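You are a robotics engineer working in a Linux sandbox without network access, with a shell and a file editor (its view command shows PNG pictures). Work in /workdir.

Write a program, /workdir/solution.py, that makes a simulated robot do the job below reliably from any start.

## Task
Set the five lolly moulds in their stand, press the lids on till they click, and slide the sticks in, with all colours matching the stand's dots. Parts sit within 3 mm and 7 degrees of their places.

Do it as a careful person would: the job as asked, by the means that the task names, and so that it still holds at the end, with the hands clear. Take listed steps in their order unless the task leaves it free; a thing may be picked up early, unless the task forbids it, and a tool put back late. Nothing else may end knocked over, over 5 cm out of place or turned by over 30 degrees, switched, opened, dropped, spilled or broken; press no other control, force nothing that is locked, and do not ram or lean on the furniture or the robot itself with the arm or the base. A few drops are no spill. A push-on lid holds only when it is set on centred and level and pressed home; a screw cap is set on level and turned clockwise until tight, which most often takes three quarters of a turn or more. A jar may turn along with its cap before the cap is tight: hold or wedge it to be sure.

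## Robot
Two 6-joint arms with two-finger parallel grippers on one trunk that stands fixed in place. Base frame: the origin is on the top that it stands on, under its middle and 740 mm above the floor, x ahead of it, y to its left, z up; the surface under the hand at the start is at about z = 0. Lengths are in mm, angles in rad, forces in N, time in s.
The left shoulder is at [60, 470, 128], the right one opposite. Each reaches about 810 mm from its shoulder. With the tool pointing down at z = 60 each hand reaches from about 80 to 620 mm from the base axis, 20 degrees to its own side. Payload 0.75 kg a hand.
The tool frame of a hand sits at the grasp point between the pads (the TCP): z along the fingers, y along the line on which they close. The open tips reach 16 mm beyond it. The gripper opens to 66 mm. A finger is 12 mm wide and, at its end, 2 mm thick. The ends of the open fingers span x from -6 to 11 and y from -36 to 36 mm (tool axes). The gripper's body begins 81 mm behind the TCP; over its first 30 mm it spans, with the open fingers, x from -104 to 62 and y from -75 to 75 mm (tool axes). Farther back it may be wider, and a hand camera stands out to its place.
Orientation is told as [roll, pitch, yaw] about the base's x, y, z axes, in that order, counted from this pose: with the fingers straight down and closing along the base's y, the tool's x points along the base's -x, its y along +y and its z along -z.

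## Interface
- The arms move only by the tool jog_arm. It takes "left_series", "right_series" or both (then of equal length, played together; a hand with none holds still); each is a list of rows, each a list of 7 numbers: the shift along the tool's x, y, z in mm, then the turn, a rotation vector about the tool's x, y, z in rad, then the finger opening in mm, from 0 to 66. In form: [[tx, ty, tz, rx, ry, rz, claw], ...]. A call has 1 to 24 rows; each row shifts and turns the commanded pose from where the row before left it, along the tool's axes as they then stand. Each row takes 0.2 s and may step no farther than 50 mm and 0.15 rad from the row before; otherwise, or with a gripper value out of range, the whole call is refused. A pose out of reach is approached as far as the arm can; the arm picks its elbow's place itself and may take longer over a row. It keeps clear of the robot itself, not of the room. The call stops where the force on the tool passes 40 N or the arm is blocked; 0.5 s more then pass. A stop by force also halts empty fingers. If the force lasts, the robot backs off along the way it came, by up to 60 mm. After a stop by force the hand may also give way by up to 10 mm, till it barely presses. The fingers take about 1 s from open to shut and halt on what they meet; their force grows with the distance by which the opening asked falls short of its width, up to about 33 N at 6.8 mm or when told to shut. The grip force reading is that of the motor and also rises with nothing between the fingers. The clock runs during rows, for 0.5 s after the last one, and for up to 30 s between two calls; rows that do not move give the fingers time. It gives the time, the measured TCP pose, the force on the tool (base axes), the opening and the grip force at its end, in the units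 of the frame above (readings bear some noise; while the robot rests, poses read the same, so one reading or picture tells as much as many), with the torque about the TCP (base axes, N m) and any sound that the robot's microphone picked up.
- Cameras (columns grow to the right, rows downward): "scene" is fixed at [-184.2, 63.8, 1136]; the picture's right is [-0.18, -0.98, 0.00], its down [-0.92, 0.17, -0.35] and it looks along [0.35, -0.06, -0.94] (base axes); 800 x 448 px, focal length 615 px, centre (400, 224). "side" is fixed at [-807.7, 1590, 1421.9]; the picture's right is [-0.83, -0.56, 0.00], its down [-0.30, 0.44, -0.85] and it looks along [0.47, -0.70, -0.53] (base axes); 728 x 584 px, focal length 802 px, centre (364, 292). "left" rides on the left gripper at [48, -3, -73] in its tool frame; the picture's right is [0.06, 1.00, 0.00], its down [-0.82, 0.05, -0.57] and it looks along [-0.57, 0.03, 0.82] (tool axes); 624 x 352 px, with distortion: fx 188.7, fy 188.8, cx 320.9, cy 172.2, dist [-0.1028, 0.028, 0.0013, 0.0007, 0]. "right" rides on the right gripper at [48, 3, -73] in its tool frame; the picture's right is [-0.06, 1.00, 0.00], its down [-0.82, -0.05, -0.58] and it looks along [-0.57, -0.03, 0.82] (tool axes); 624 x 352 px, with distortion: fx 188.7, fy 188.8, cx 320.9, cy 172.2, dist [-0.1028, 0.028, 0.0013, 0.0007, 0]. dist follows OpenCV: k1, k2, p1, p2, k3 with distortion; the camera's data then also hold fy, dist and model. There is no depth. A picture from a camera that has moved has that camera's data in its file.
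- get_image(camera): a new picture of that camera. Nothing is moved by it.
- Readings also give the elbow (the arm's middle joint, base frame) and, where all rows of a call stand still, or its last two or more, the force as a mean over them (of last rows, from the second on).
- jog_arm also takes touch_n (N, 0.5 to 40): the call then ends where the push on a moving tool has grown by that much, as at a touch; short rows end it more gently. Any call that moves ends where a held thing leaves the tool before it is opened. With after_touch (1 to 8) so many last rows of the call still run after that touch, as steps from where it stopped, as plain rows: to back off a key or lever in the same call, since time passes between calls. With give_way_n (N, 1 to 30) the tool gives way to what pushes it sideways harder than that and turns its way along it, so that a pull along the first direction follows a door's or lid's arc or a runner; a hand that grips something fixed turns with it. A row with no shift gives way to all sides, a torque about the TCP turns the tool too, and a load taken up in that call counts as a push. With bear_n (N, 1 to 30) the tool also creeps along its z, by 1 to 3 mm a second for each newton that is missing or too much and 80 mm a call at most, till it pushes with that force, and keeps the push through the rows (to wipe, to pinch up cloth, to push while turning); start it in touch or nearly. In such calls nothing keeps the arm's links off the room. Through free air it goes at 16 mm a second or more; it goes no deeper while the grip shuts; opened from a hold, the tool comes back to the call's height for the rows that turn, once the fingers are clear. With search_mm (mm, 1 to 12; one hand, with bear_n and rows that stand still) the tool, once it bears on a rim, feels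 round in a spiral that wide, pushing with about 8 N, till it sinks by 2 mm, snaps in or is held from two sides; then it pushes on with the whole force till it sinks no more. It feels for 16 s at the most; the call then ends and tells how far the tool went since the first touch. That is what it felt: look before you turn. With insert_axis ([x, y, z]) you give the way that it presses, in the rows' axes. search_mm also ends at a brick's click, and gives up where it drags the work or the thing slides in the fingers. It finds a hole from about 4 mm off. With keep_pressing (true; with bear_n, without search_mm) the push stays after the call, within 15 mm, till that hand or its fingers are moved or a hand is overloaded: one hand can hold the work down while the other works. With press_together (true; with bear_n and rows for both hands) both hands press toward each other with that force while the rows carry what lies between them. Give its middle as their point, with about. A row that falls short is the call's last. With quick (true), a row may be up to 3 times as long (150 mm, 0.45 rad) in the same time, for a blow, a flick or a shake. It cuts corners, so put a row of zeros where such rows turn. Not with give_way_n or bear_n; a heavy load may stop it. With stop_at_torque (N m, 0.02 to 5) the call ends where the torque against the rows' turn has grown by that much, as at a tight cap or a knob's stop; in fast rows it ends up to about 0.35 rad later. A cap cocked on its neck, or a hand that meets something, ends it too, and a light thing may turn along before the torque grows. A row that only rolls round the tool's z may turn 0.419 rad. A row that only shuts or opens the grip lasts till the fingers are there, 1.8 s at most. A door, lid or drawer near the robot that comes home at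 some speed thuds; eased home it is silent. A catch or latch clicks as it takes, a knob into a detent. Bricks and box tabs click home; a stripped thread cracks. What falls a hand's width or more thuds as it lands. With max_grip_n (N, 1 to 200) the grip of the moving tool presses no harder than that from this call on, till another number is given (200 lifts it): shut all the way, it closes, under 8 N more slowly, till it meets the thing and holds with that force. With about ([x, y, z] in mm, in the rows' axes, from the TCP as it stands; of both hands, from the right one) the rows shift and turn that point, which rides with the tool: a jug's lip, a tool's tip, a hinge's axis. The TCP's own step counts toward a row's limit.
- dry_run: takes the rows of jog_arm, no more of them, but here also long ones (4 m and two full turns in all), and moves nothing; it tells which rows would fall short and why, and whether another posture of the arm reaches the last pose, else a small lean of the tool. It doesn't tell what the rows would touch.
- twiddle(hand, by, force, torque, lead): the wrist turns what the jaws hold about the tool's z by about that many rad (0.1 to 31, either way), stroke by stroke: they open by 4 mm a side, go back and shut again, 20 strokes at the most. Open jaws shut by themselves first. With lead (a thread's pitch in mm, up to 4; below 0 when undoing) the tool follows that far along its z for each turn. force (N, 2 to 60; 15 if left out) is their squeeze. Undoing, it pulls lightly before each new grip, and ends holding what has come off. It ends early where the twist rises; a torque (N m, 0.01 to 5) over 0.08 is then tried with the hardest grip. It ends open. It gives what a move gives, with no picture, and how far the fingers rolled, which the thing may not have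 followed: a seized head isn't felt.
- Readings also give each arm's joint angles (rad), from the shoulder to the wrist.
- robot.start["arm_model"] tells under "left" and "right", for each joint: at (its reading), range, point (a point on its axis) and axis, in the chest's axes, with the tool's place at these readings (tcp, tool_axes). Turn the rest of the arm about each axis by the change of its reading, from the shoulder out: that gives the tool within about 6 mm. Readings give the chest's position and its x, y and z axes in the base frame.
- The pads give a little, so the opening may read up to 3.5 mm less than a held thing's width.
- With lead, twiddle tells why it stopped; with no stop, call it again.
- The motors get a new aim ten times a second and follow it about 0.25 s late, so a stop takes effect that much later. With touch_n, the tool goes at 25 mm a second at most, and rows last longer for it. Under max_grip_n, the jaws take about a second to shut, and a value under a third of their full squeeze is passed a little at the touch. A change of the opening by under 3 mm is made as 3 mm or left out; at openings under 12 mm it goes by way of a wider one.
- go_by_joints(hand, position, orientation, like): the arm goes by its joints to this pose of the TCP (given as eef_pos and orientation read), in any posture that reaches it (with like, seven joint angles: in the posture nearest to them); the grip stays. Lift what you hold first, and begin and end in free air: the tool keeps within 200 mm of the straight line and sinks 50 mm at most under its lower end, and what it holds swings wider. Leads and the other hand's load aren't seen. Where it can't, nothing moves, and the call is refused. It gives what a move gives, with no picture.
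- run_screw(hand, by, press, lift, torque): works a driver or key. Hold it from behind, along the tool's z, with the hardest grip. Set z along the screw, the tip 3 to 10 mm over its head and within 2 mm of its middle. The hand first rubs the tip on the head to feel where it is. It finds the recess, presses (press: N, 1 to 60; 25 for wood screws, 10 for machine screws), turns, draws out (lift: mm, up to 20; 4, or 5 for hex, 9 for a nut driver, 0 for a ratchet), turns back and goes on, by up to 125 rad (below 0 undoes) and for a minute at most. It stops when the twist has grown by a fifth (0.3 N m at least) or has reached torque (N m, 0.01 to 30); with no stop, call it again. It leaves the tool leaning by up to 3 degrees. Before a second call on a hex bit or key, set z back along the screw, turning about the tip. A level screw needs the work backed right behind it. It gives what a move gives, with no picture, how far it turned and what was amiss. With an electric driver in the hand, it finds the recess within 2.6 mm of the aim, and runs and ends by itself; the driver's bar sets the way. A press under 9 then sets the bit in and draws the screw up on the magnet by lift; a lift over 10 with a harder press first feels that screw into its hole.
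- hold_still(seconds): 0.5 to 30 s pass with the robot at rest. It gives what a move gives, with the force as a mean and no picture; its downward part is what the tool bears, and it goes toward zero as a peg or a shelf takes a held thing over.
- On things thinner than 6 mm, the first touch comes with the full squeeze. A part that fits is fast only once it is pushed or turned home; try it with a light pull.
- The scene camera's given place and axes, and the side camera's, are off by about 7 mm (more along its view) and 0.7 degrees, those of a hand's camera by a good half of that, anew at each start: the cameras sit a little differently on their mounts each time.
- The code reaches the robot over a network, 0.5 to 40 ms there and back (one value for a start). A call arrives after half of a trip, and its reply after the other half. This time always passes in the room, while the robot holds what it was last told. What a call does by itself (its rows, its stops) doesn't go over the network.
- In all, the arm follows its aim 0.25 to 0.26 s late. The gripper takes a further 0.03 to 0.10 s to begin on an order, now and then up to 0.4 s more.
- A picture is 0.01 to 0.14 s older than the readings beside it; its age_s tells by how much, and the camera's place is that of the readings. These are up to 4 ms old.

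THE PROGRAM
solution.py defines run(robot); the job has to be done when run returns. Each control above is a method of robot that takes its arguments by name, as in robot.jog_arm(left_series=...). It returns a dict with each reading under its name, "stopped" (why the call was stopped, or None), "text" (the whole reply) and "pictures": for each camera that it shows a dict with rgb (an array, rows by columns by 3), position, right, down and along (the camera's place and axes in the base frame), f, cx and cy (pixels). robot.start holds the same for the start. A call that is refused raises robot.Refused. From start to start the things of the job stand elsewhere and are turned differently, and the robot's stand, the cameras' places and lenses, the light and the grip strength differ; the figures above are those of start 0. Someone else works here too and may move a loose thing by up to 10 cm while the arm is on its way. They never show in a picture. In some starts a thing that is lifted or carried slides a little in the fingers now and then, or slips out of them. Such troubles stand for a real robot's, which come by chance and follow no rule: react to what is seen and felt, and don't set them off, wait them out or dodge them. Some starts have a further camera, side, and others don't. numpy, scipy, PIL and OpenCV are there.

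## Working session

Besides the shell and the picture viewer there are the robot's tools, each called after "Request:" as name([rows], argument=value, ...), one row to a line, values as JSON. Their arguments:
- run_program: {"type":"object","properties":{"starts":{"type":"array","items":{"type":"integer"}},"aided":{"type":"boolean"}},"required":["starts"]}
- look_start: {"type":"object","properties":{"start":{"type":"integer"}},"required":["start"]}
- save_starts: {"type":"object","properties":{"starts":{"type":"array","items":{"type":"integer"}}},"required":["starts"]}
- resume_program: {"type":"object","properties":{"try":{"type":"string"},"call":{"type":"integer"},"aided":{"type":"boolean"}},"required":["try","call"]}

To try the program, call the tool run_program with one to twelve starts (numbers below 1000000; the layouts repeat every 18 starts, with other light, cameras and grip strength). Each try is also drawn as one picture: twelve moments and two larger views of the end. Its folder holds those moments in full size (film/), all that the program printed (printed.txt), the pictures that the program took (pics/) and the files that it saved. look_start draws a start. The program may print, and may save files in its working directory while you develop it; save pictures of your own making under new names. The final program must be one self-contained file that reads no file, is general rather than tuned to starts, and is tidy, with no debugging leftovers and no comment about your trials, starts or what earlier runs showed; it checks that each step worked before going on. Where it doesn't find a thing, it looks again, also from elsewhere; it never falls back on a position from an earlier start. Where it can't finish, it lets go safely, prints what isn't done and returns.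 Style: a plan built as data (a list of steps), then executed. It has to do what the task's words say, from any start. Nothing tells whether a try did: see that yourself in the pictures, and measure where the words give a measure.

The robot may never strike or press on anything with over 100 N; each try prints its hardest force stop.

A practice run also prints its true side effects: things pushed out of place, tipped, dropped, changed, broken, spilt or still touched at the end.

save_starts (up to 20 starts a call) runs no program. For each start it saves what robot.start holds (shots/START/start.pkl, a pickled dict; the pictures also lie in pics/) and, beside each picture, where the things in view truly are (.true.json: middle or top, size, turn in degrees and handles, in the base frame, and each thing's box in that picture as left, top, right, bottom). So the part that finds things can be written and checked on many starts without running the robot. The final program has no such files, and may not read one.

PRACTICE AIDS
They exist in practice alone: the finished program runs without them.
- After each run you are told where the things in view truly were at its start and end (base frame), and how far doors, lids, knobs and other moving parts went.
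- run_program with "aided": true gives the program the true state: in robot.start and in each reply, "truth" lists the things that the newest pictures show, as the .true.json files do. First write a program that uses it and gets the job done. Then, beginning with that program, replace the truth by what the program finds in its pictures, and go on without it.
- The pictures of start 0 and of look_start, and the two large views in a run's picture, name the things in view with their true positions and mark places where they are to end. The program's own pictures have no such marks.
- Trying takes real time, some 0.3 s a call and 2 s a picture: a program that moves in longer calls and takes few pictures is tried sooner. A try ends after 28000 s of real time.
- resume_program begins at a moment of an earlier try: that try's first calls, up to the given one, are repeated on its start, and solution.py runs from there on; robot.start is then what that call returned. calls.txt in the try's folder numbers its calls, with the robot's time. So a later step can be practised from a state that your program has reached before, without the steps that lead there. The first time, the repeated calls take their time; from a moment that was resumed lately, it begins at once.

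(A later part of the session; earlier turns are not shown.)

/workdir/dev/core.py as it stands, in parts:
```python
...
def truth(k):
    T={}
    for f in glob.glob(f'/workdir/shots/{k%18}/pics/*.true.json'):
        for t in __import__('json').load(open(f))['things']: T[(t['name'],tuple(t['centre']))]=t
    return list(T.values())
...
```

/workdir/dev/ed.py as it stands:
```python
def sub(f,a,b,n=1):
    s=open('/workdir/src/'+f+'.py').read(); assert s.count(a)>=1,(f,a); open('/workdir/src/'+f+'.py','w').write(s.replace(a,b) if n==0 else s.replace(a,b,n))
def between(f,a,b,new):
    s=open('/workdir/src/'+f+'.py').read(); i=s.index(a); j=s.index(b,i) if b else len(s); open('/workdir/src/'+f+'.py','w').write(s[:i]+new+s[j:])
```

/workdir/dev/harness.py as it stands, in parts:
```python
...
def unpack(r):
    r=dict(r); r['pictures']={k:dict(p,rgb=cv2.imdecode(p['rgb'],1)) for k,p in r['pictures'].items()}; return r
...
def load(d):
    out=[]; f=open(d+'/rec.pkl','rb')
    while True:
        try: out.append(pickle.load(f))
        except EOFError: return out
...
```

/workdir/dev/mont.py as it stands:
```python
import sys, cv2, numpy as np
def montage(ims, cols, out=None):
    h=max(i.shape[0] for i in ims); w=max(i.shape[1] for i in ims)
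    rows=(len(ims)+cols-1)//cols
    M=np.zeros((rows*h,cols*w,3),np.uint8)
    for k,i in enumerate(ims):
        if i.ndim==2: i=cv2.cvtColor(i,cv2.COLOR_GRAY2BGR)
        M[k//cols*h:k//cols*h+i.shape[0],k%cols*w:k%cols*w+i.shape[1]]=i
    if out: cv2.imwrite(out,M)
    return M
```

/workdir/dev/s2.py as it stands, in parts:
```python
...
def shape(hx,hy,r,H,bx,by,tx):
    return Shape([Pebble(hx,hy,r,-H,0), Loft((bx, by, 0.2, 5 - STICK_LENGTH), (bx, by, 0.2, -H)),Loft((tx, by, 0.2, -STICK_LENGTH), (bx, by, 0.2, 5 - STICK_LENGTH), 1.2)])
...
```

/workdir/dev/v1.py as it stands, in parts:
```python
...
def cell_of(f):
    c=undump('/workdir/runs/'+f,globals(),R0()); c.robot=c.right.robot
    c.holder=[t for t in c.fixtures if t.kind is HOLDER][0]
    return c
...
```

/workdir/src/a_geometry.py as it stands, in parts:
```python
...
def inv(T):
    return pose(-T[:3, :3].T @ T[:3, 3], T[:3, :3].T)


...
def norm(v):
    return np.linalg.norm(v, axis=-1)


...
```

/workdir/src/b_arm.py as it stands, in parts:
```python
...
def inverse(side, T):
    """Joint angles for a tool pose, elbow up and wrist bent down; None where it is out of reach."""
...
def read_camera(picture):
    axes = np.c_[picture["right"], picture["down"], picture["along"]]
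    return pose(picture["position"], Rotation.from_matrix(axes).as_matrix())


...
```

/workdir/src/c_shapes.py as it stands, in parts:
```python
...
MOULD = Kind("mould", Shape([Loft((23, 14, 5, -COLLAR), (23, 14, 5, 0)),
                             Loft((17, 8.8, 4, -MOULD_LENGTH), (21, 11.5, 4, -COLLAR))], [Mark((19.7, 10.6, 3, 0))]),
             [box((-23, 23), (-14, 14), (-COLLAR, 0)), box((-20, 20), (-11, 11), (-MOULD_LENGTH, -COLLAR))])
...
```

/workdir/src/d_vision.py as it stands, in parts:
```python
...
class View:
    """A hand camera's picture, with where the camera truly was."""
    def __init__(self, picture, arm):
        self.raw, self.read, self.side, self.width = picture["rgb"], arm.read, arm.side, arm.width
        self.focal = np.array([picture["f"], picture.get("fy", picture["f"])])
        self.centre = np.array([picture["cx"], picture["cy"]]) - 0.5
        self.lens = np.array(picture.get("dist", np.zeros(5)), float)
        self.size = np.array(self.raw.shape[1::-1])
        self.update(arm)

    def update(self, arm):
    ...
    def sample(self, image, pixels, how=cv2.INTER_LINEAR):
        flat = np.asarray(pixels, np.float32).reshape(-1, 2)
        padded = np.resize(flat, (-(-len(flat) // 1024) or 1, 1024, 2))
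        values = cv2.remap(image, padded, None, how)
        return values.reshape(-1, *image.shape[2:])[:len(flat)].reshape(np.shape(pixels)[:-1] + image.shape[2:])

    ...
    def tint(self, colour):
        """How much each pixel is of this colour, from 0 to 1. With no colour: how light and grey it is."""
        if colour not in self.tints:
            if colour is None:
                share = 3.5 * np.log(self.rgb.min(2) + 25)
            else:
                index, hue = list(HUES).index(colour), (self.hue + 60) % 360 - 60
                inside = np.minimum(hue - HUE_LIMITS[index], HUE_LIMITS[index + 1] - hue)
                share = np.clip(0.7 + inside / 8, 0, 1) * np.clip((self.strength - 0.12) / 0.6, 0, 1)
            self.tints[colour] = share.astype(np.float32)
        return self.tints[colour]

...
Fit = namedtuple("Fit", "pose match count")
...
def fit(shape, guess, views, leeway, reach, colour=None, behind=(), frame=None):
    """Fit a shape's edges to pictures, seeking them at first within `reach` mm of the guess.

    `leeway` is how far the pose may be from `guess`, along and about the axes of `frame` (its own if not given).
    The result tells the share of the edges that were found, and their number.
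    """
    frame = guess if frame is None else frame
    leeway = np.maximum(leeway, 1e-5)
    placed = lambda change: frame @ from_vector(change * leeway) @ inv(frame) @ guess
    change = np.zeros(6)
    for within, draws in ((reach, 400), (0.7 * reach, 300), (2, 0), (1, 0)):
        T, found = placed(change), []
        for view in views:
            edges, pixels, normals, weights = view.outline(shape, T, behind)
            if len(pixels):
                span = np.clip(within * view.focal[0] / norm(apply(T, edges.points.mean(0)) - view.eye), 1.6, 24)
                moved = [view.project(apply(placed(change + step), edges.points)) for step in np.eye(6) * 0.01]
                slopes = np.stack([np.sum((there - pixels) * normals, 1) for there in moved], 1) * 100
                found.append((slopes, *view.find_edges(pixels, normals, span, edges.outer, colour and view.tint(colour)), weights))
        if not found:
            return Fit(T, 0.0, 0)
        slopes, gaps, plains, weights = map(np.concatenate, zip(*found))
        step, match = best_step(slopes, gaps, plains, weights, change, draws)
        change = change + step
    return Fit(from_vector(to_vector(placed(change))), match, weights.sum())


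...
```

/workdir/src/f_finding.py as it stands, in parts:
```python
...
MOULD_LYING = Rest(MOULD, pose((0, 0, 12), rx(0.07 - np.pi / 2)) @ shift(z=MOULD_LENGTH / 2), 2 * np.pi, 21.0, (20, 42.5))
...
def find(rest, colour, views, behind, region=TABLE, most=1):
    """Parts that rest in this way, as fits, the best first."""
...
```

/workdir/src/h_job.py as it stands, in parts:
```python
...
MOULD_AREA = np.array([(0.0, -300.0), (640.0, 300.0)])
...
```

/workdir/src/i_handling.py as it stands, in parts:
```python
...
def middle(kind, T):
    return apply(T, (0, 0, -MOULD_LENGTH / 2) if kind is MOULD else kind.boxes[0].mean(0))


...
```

View /workdir/v/a.png

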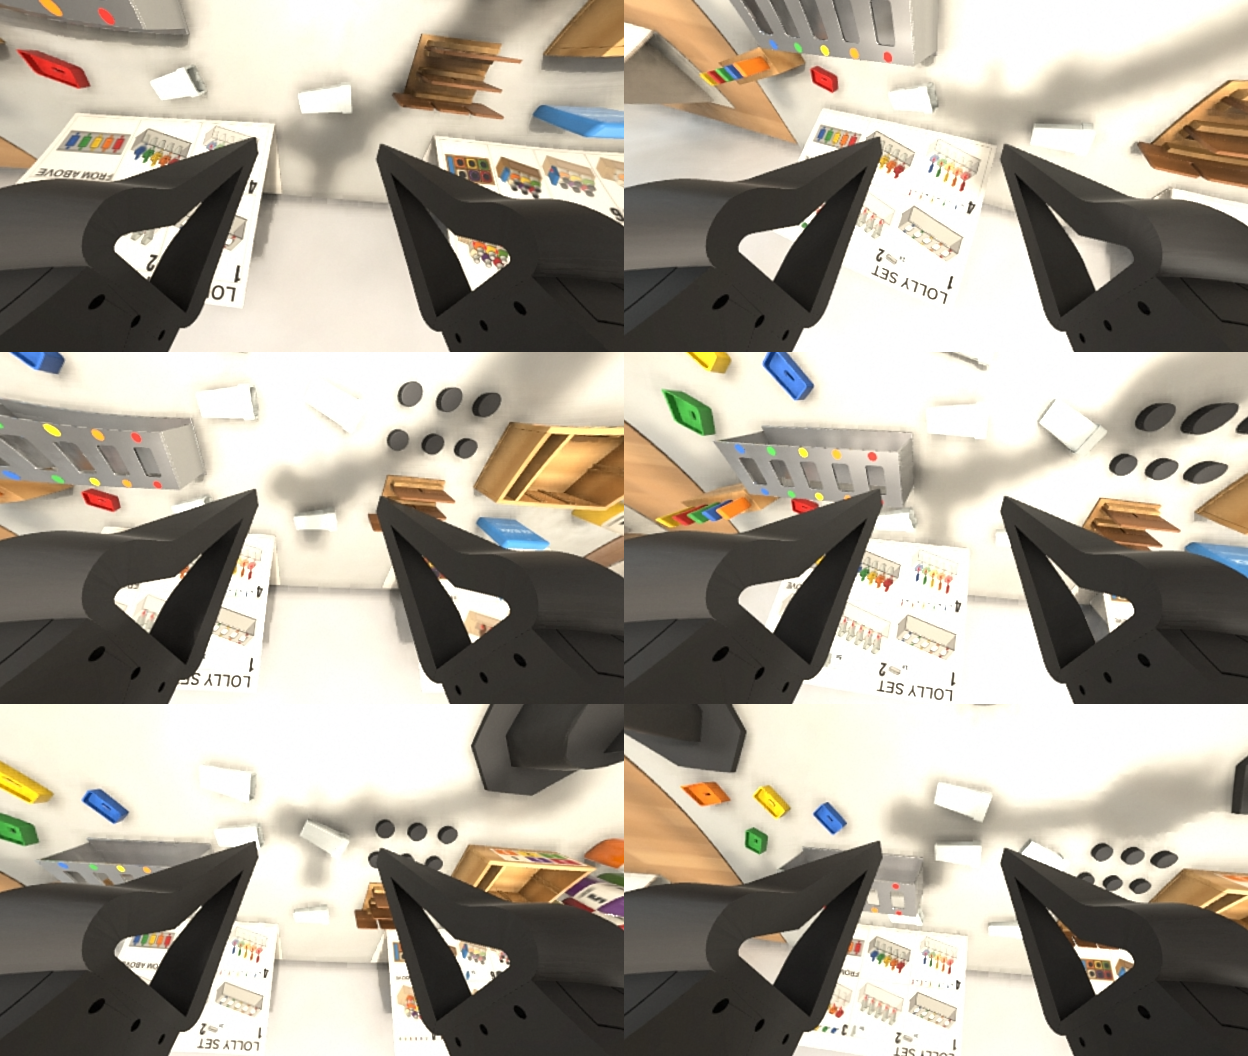

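```bash
cd /workdir && grep -n "TROUBLE\|ckpt" runs/020_start22/log.txt | tail -22 | head -8 | cut -c1-200; python3 - <<'EOF'
exec(open('/workdir/dev/core.py').read())
L=load('runs/020_start22')
k=[n for n,(m,kw,r) in enumerate(L) if m=='jog_arm' and 'out of reach' in r['text']]; print(k)
for n in range(k[0]-9,k[0]+2):
    m,kw,r=L[n]; print(n,m,len(kw.get('right_series',[])),r.get('right_eef_pos'),r.get('right_orientation'),r.get('right_joint angles'),[l[:260] for l in r['text'].splitlines() if 'reach' in l or 'short' in l])
lids=sorted([(round(np.hypot(t['centre'][0]-60,t['centre'][1]+470)),k,t['centre'][:2]) for k in range(18) for t in truth(k) if t['name']=='mould lid'])
print(lids[:24]); print(len(lids))
EOF
grep -v "sightings\|settle" runs/020_start29/log.txt | grep -A28 "ckpt slide stick 1" | cut -c1-190
```

```text
172:624 TROUBLE set mould 4 in the stand Trouble('the mould is not where it was') ['set_mould', 'place', 'fetch', 'pick', 'locate']
173:630 == ckpt recovered
200:717 == ckpt set mould 5 in the stand t=860
235:763 == ckpt set lid 1 on its mould t=904
247:785 == ckpt press lid 1 till it clicks t=926
250:792 == ckpt set lid 2 on its mould t=935
253:800 TROUBLE set lid 2 on its mould Trouble('the right arm fell short') ['set_lid', 'place', 'fetch', 'pick', 'move', 'follow', 'send']
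254:808 == ckpt recovered
[800, 826, 852, 876, 900, 924, 946, 969]
791 jog_arm 5 [361.2, -113.3, 119.8] [-0.044, -0.079, 0.127] [0.906, 0.387, 0.0, 1.4, -0.087, 1.33, 0.799] []
792 jog_arm 4 [361.3, -114.1, 158.8] [-0.059, -0.061, 0.122] [0.906, 0.38, 0.0, 1.278, -0.086, 1.482, 0.792] []
793 dry_run 15 None None None ['every row is in reach']
794 dry_run 17 None None None ['every row is in reach']
795 dry_run 15 None None None ['every row is in reach']
796 jog_arm 16 [206.3, -511.1, 94.6] [-0.087, 0.014, 0.366] [-0.164, -0.654, 0.0, 2.595, -0.091, 1.169, -0.499] []
797 get_image 0 None None None []
798 jog_arm 4 [203.4, -508.8, 56.6] [-0.058, 0.037, 0.405] [-0.171, -0.552, 0.0, 2.681, -0.082, 1.014, -0.534] []
799 get_image 0 None None None []
800 jog_arm 4 [203.4, -508.8, 56.3] [-0.058, 0.037, 0.405] [-0.171, -0.552, 0.0, 2.681, -0.082, 1.012, -0.534] ["right hand out of reach, approached as far as the arm can: row 1 (row 1: the arm would meet the robot's body; short by 13.0 mm and 0.017 rad)"]
801 hold_still 0 [203.3, -508.8, 56.2] [-0.058, 0.037, 0.405] [-0.171, -0.552, 0.0, 2.681, -0.082, 1.012, -0.536] []
[(133, 15, [1.0, -589.0]), (138, 15, [18.0, -339.0]), (141, 0, [201.0, -474.0]), (145, 10, [113.0, -605.0]), (146, 12, [145.0, -351.0]), (148, 4, [204.0, -502.0]), (158, 8, [151.0, -341.0]), (160, 11, [157.0, -343.0]), (164, 7, [112.0, -314.0]), (164, 10, [189.0, -369.0]), (165, 8, [223.0, -493.0]), (167, 5, [225.0, -497.0]), (174, 7, [190.0, -354.0]), (178, 9, [230.0, -416.0]), (179, 4, [210.0, -373.0]), (180, 3, [237.0, -502.0]), (182, 0, [198.0, -352.0]), (184, 16, [172.0, -324.0]), (184, 17, [243.0, -492.0]), (187, 0, [80.0, -284.0]), (196, 6, [245.0, -405.0]), (197, 9, [253.0, -508.0]), (197, 10, [246.0, -536.0]), (199, 5, [254.0, -426.0])]
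90
540 == ckpt slide stick 1 in t=649
545 fit locate red m 0.97 n 69 [-0.7 -1.7 -0.3 | -0.2 -0.2 -1.8] at [ 317.7 -440.6  108.7]
547 fit locate red m 0.98 n 85 [0.3 0.9 -0.2 | -0.0 0.1 -0.2] at [ 318.1 -439.7  108.5]
549 grip right 0 {'max_grip_n': 18.0} -> 20.1 17.3 None
554 fit measure_hold red m 0.89 n 119 [2.2 -0.5 -1.3 | -1.4 -1.5 -0.1] at [306.8 -21.4 239.2]
554 fit locate_stand None m 0.96 n 46 [3.0 0.1 -0.1 | -0.0 -0.0 0.1] at [ 306.9 -168.7   -0.1]
554 fit locate_seated red m 0.72 n 154 [-0.6 0.6 0.1 | -0.0 -0.1 0.3] at [309.3 -68.8  94.4]
560 grip right 28.1 {} -> 28.2 0.1 None
564 fit locate_stand None m 1.00 n 26 [1.6 -0.2 0.5 | -0.0 -0.0 -0.2] at [ 308.5 -169.     0.4]
564 fit locate_seated red m 0.49 n 62 [-2.5 0.9 -0.7 | -0.0 0.0 0.4] at [308.8 -68.2 148.2]
567 fit locate_stand None m 0.98 n 128 [-1.6 0.8 -1.5 | 0.0 0.0 0.2] at [ 306.9 -168.1   -1.1]
567 fit locate_seated red m 0.93 n 64 [-2.1 0.6 0.5 | -0.0 -0.2 0.2] at [307.2 -67.5 147.9]
570 fit locate_stand None m 1.00 n 47 [1.1 -0.3 1.7 | 0.0 -0.0 0.1] at [ 308.  -168.4    0.6]
570 fit locate_seated red m 0.67 n 63 [-1.5 0.8 0.2 | 0.0 0.0 0.0] at [308.8 -67.7 149.3]
570 == ckpt slide stick 2 in t=682
576 fit locate orange m 1.00 n 68 [3.3 -0.7 -1.0 | -0.1 -0.0 -2.3] at [ 307.2 -338.7  108. ]
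578 fit locate orange m 0.99 n 85 [0.3 0.5 -0.0 | 0.0 -0.1 0.8] at [ 307.4 -338.2  108. ]
581 grip right 0 {'max_grip_n': 18.0} -> 20.1 16.0 None
585 fit measure_hold orange m 0.90 n 118 [4.0 -0.4 -3.8 | -1.0 -2.0 -0.1] at [ 306.6 -155.8  246.9]
585 fit locate_stand None m 0.97 n 164 [-2.4 -0.7 -0.5 | -0.0 -0.0 -0.1] at [ 305.5 -169.     0.1]
585 fit locate_seated orange m 0.84 n 154 [0.5 0.2 0.4 | -0.0 0.0 0.5] at [ 307.2 -118.1   95. ]
592 grip right 28.1 {} -> 28.2 0.1 None
596 fit locate_stand None m 1.00 n 21 [2.0 -0.2 0.4 | -0.0 -0.0 0.1] at [ 307.5 -169.2    0.5]
596 fit locate_seated orange m 0.54 n 62 [-1.3 -1.7 -0.4 | 0.2 0.1 -1.0] at [ 307.7 -120.   148.6]
599 fit locate_stand None m 0.98 n 183 [-1.3 0.8 -1.6 | 0.0 -0.0 -0.1] at [ 306.2 -168.5   -1.1]
599 fit locate_seated orange m 0.92 n 63 [-1.3 -1.8 -0.4 | -0.0 -0.3 0.1] at [ 306.6 -119.3  147.1]
602 fit locate_stand None m 0.99 n 96 [1.3 -0.3 1.7 | 0.0 0.0 0.0] at [ 307.5 -168.8    0.7]
602 fit locate_seated orange m 0.56 n 63 [-0.7 -1.7 -0.2 | -0.0 0.0 -0.3] at [ 308.3 -119.6  148.9]
602 TROUBLE slide stick 2 in Trouble('the orange stick is not in its seat') ['slide_stick', 'place']
```

```bash
cd /workdir && for r in 17 29 33; do grep -v "sightings" runs/020_start$r/log.txt | grep -B6 -A8 "caught on" | grep -v "locate \|ckpt"| cut -c1-150; echo; done; python3 - <<'EOF'
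exec(open('/workdir/dev/core.py').read())
import re,collections
for run in ['020_start17','020_start29','020_start33']:
    L=load('runs/'+run); print(run,collections.Counter(m for m,_,_ in L))
    log=open(f'runs/{run}/log.txt').read().splitlines()
    for i,l in enumerate(log):
        if 'settle right' in l and 'locate_seated None' in log[i-1]:
            n=int(l.split()[0]); a,b=L[n][2],L[n+1][2]
            print('  ',n,l.split('right')[1],'moved',(np.array(b['right_eef_pos'])-a['right_eef_pos']).round(1),'F',(np.array(b['right_wrist_force'])-a['right_wrist_force']).round(1),'CAUGHT' if 'caught' in log[i+1] else '')
EOF
```

```text
316 settle right 0 [0.7 -0.2 -0.9 | 0.1 -0.2 -0.1]
317 grip right 0 {'max_grip_n': 18.0} -> 33.7 15.7 None
322 fit measure_hold red m 0.90 n 144 [0.1 1.3 0.1 | 0.0 0.4 -0.1] at [ 403.1 -113.   131.9]
322 fit locate_stand None m 0.92 n 145 [-0.9 0.4 0.0 | -0.0 -0.0 -0.1] at [ 358.6 -212.1   -0.3]
322 fit locate_seated None m 0.82 n 114 [-0.7 0.2 -1.2 | -0.0 -0.0 0.4] at [ 358.4 -111.8   97.6]
325 settle right 1 [0.5 -0.0 -1.3 | -0.4 0.0 0.0]
327 TROUBLE set lid 1 on its mould Trouble('the red lid caught on its way in') ['set_lid', 'place', 'insert']
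337 fit measure_hold red m 0.90 n 143 [-0.1 1.3 -0.1 | 0.1 2.9 -0.2] at [ 404.  -112.4  136.1]
337 fit locate_stand None m 0.96 n 130 [-0.3 0.2 0.5 | -0.0 -0.0 0.1] at [ 358.3 -211.9    0.3]
337 fit locate_seated None m 0.85 n 102 [-0.6 -0.6 -1.2 | 0.0 -0.0 -0.5] at [ 358.1 -112.4   98.1]
341 settle right 2 [-0.2 0.4 0.4 | -0.3 0.3 -0.4]
343 grip right 41.7 {} -> 41.7 0.0 None
345 fit locate_stand None m 0.95 n 203 [0.1 -0.2 -0.1 | -0.0 -0.0 -0.0] at [ 358.4 -212.1    0.2]
345 fit locate_seated red m 0.85 n 185 [0.7 0.6 0.1 | -0.1 -0.1 0.2] at [ 358.9 -112.1   94.8]

405 settle right 0 [0.5 -0.3 0.4 | 0.1 -0.3 -0.5]
406 grip right 0 {'max_grip_n': 18.0} -> 33.8 17.5 None
411 fit measure_hold orange m 0.94 n 143 [-0.5 -0.7 0.8 | -0.3 -0.6 0.2] at [ 353.7 -122.9  137.9]
411 fit locate_stand None m 0.99 n 97 [-1.0 -0.5 -0.7 | 0.0 -0.0 -0.0] at [ 306.2 -169.1   -0.3]
411 fit locate_seated None m 0.92 n 114 [0.2 0.3 -0.8 | -0.0 0.1 0.1] at [ 307.4 -118.8   97.9]
417 settle right 4 [1.1 -1.8 -0.3 | 0.3 0.3 0.3]
419 TROUBLE set lid 2 on its mould Trouble('the orange lid caught on its way in') ['set_lid', 'place', 'insert']
429 fit measure_hold orange m 0.95 n 144 [-0.0 -0.7 -0.0 | -0.5 0.2 0.2] at [ 351.6 -118.   141.5]
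429 fit locate_stand None m 0.98 n 130 [0.3 0.2 -0.1 | -0.0 -0.0 -0.1] at [ 306.5 -168.8   -0.4]
429 fit locate_seated None m 0.92 n 130 [0.2 0.7 -0.3 | 0.0 0.0 0.1] at [ 307.7 -118.2   98.3]
431 settle right 0 [0.4 -0.5 -0.9 | -0.2 0.1 0.3]
433 grip right 41.8 {} -> 41.9 0.0 None
435 fit locate_stand None m 0.97 n 197 [-0.5 1.0 0.7 | 0.0 -0.0 0.2] at [ 306.1 -167.9    0.2]
435 fit locate_seated orange m 0.88 n 188 [0.1 -0.2 0.8 | -0.1 -0.3 0.7] at [ 307.3 -117.4   95.6]
--
451 settle right 0 [-0.0 0.9 -1.5 | 0.1 -0.2 -0.3]
452 grip right 0 {'max_grip_n': 18.0} -> 33.8 18.0 None
457 fit measure_hold yellow m 0.90 n 147 [0.4 -0.6 0.5 | -0.3 0.1 -0.0] at [ 352.4 -167.8  135.5]
457 fit locate_stand None m 0.99 n 124 [-0.7 -0.8 -1.1 | 0.0 -0.0 -0.1] at [ 305.4 -168.6   -0.8]
457 fit locate_seated None m 0.91 n 128 [0.2 0.5 -0.5 | 0.0 -0.0 -0.1] at [ 305.6 -168.1   97.6]
460 settle right 1 [-0.2 0.4 -0.2 | -0.5 0.2 -0.3]
462 TROUBLE set lid 3 on its mould Trouble('the yellow lid caught on its way in') ['set_lid', 'place', 'insert']
472 fit measure_hold yellow m 0.91 n 145 [-0.4 -0.6 -0.1 | 0.0 6.6 -0.1] at [ 349.9 -166.8  138.4]
472 fit locate_stand None m 0.98 n 158 [0.2 -0.0 0.3 | 0.0 -0.0 -0.0] at [ 305.6 -168.7   -0.6]
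472 fit locate_seated None m 0.92 n 128 [0.0 -0.3 -0.5 | -0.0 0.0 0.3] at [ 305.6 -169.    98. ]
474 settle right 0 [0.3 -0.5 0.8 | 0.0 0.0 0.1]
476 grip right 41.8 {} -> 41.9 0.0 None
478 fit locate_stand None m 0.99 n 177 [-0.1 0.8 0.6 | -0.0 -0.0 0.1] at [ 305.5 -167.8    0. ]
478 fit locate_seated yellow m 0.92 n 188 [-0.4 -0.6 1.2 | 0.0 -0.1 0.3] at [ 305.  -168.8   95.7]

362 settle right 0 [0.3 0.7 0.1 | -0.2 -0.1 0.1]
363 grip right 0 {'max_grip_n': 18.0} -> 33.8 16.0 None
367 fit measure_hold red m 0.92 n 147 [0.6 -1.1 3.2 | 0.1 1.1 0.2] at [ 349.5 -169.7  134.5]
367 fit locate_stand None m 0.98 n 121 [-0.4 0.4 0.3 | 0.0 -0.0 -0.1] at [ 305.8 -264.8    0.4]
367 fit locate_seated None m 0.95 n 90 [0.5 0.5 -0.2 | -0.0 -0.0 0.2] at [ 306.6 -164.4   99.2]
369 settle right 0 [0.1 -0.3 -0.7 | 0.0 -0.1 -0.2]
371 TROUBLE set lid 1 on its mould Trouble('the red lid caught on its way in') ['set_lid', 'place', 'insert']
380 fit measure_hold red m 0.89 n 147 [-0.0 -1.1 -0.1 | 0.2 0.6 0.3] at [ 350.4 -164.9  145.3]
380 fit locate_stand None m 0.97 n 138 [-0.0 0.1 -0.3 | 0.0 -0.0 0.1] at [ 305.8 -264.7    0.1]
380 fit locate_seated None m 0.94 n 85 [0.6 0.6 -0.1 | -0.0 -0.1 0.0] at [ 306.6 -164.1   99.1]
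386 settle right 4 [-2.0 -0.7 -1.1 | 0.1 -0.1 -0.1]
388 grip right 41.5 {} -> 41.8 0.0 None
390 fit locate_stand None m 0.94 n 221 [-0.3 -0.3 -0.1 | 0.0 0.0 0.0] at [ 305.5 -265.     0. ]
390 fit locate_seated red m 0.87 n 188 [-0.1 -0.3 0.9 | 0.0 -0.1 -0.7] at [ 306.2 -164.7   95.4]

020_start17 Counter({'jog_arm': 364, 'dry_run': 135, 'get_image': 103, 'go_by_joints': 4, 'hold_still': 2, 'start': 1})
   325  1 [0.5 -0.0 -1.3 | -0.4 0.0 0.0] moved [ 1.3  0.1 -6.8] F [ 1.8  1.4 10.3] CAUGHT
   341  2 [-0.2 0.4 0.4 | -0.3 0.3 -0.4] moved [ 0.8  0.1 -8.6] F [ 6.9  7.9 13.4] 
   368  1 [-0.2 0.5 -0.1 | 0.0 -0.0 -0.1] moved [ 0.   0.9 -8.2] F [ 0.6 -0.2  6.1] 
   398  4 [-0.5 -0.3 -1.0 | 0.3 -0.1 -0.1] moved [-0.6  1.4 -8.5] F [ 4.7  3.3 14.5] 
   427  3 [-0.2 0.1 1.6 | -0.4 0.2 0.1] moved [ 1.2 -0.1 -6.3] F [1.1 0.  6.2] 
   455  4 [-0.6 -0.3 -0.4 | 0.5 0.0 -0.3] moved [-0.4  0.5 -8.3] F [ 4.7  2.4 16.5] 
020_start29 Counter({'jog_arm': 377, 'dry_run': 161, 'get_image': 123, 'go_by_joints': 24, 'hold_still': 22, 'start': 1})
   356  0 [0.1 0.1 -1.4 | 0.1 0.0 0.3] moved [ 0.   0.3 -9.1] F [ 2.5  2.9 10.2] 
   417  4 [1.1 -1.8 -0.3 | 0.3 0.3 0.3] moved [ 0.5  3.9 -4.8] F [-1.5  0.5 17. ] CAUGHT
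   431  0 [0.4 -0.5 -0.9 | -0.2 0.1 0.3] moved [-0.4  2.3 -8.1] F [-0.4 -0.7 10.2] 
   460  1 [-0.2 0.4 -0.2 | -0.5 0.2 -0.3] moved [ 1.4  0.6 -6. ] F [ 6.3  5.6 17.3] CAUGHT
   474  0 [0.3 -0.5 0.8 | 0.0 0.0 0.1] moved [-0.6  1.6 -6.2] F [0.1 0.2 7.2] 
   503  3 [0.1 0.4 1.4 | -0.3 -0.0 0.0] moved [-0.7  1.6 -6.1] F [-0.3  1.2 12.5] 
   530  1 [0.0 0.9 0.4 | 0.1 0.1 -0.4] moved [-0.5 -0.1 -7.4] F [-1.1 -0.1 11.9] 
020_start33 Counter({'jog_arm': 490, 'dry_run': 317, 'get_image': 259, 'go_by_joints': 20, 'hold_still': 18, 'start': 1})
   369  0 [0.1 -0.3 -0.7 | 0.0 -0.1 -0.2] moved [ 0.3  0.4 -6. ] F [-2.9 -2.5 12.8] CAUGHT
   386  4 [-2.0 -0.7 -1.1 | 0.1 -0.1 -0.1] moved [-1.9  0.3 -8.9] F [ 3.5  0.2 13.4] 
   414  3 [0.3 0.4 -0.3 | 0.2 0.1 -0.0] moved [-0.1  0.6 -8.5] F [-5.  -6.2 12.3] 
   444  4 [1.9 -0.8 -0.7 | -0.2 0.4 0.0] moved [ 1.5  1.4 -8.6] F [-6.1 -7.3 14. ] 
   471  2 [-0.6 0.2 -0.9 | -0.0 -0.4 -0.1] moved [ 0.1 -0.7 -8.7] F [-6.9 -6.3 14.5] 
```

```bash
cd /workdir && cat > /tmp/e3.py <<'EOF'
exec(open('/workdir/dev/ed.py').read())
sub('d_vision','''                share = 3.5 * np.log(self.rgb.min(2) + 25)
''','''                share = 3.5 * np.log(self.rgb.min(2) + 25) - 0.6 * np.log(261 - self.grey)
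''')
sub('d_vision','''        self.size = np.array(self.raw.shape[1::-1])
''','''        self.size = np.array(self.raw.shape[1::-1])
        self.grey = cv2.GaussianBlur(self.raw.min(2).astype(np.float32), (0, 0), 0.6)
''')
sub('d_vision','''    The result tells the share of the edges that were found, and their number.
''','''    The result tells the share of the edges that were found, and their number. White on white counts half.
''')
sub('d_vision','''        T, found = placed(change), []
''','''        T, found, washed_out = placed(change), [], 0.0
''')
sub('d_vision','''        if not found:
            return Fit(T, 0.0, 0)
''','''                blank = np.min([view.sample(view.grey, pixels + side * normals) for side in (-2, 0, 2)], axis=0) > 246
                washed_out += weights @ (blank & (found[-1][2].max(1) < 0.2)) if colour is None else 0
        if not found:
            return Fit(T, 0.0, 0)
''')
sub('d_vision','match, weights.sum())','match + 0.5 * washed_out / weights.sum(), weights.sum())')
EOF
python3 /tmp/e3.py; cat > dev/v2.py <<'EOF'
exec(open('/workdir/dev/v1.py').read().split("if __name__")[0])
def survey_of(run):
    f=sorted(glob.glob(f'runs/{run}/ck/*.pkl'),key=lambda f:int(os.path.basename(f)[:-4]))[0]; n=int(os.path.basename(f)[:-4])
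    c=cell_of(f[5:]); out={'left':[],'right':[]}; h=open(f'runs/{run}/rec.pkl','rb')
    for k in range(n+1):
        m,kw,r=pickle.load(h)
        if m=='get_image':
            a=getattr(c,kw['camera']); p=unpack(r)['pictures'][a.side]; a.read=inverse(a.side,read_camera(p)@inv(a.given_mount)); a.width=66; out[a.side].append(View(p,a))
    return c,{'left':out['left'][-6:],'right':out['right'][8:]}
if __name__=='__main__':
  for run in sys.argv[1:]:
    c,V=survey_of(run); k=int(run.split('start')[1]); T=[np.array(t['centre']) for t in truth(k) if t['name']=='lolly mould']
    behind=[t for t in c.fixtures if t.kind.shape]
    for side in V:
        t=time.time(); F=find(MOULD_LYING,None,V[side],behind,MOULD_AREA,7)
        print(run,side,len(V[side]),['%.2f/%d'%(r.match,min(norm(middle(MOULD,r.pose)[:2]-x[:2]) for x in T)) for r in F],round(time.time()-t,1))
EOF
python3 dev/v2.py 020_start22 020_start17 020_start29 020_start33 018_start12 018_start15 018_start16 018_start14
```

```text
020_start22 left 6 ['0.77/4', '0.70/5', '0.67/2', '0.67/0', '0.67/4'] 2.6
020_start22 right 8 ['0.96/8', '0.90/4', '0.84/7', '0.77/5', '0.70/4'] 1.8
020_start17 left 6 ['0.75/4', '0.75/3', '0.73/4', '0.71/3', '0.68/4'] 2.6
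020_start17 right 8 ['0.94/7', '0.93/7', '0.90/3', '0.75/6', '0.70/9'] 1.9
020_start29 left 6 ['0.82/4', '0.75/5', '0.73/4', '0.69/4', '0.67/4'] 2.6
020_start29 right 8 ['0.85/11', '0.83/6', '0.78/9', '0.78/4', '0.78/6'] 2.0
020_start33 left 6 ['0.79/1', '0.79/0', '0.78/1', '0.74/2', '0.73/1'] 2.6
020_start33 right 8 ['0.91/3', '0.90/1', '0.88/2', '0.84/1', '0.80/2'] 1.8
018_start12 left 6 ['0.80/3', '0.77/4', '0.72/4', '0.70/3', '0.70/3'] 2.5
018_start12 right 8 ['0.92/1', '0.89/3', '0.89/1', '0.76/1'] 2.1
018_start15 left 6 ['0.85/2', '0.85/2', '0.84/1', '0.77/1', '0.76/2', '0.61/240'] 2.5
018_start15 right 8 ['0.86/1', '0.82/2', '0.81/2', '0.78/0', '0.72/2'] 1.7
018_start16 left 6 ['0.74/4', '0.74/3', '0.73/4', '0.72/4', '0.68/1'] 2.4
018_start16 right 8 ['0.80/7', '0.77/6', '0.76/4', '0.66/4'] 2.1
018_start14 left 6 ['0.84/2', '0.79/2', '0.76/3', '0.76/3', '0.68/3'] 2.5
018_start14 right 8 ['0.90/3', '0.89/1', '0.88/3', '0.86/1'] 1.8
```

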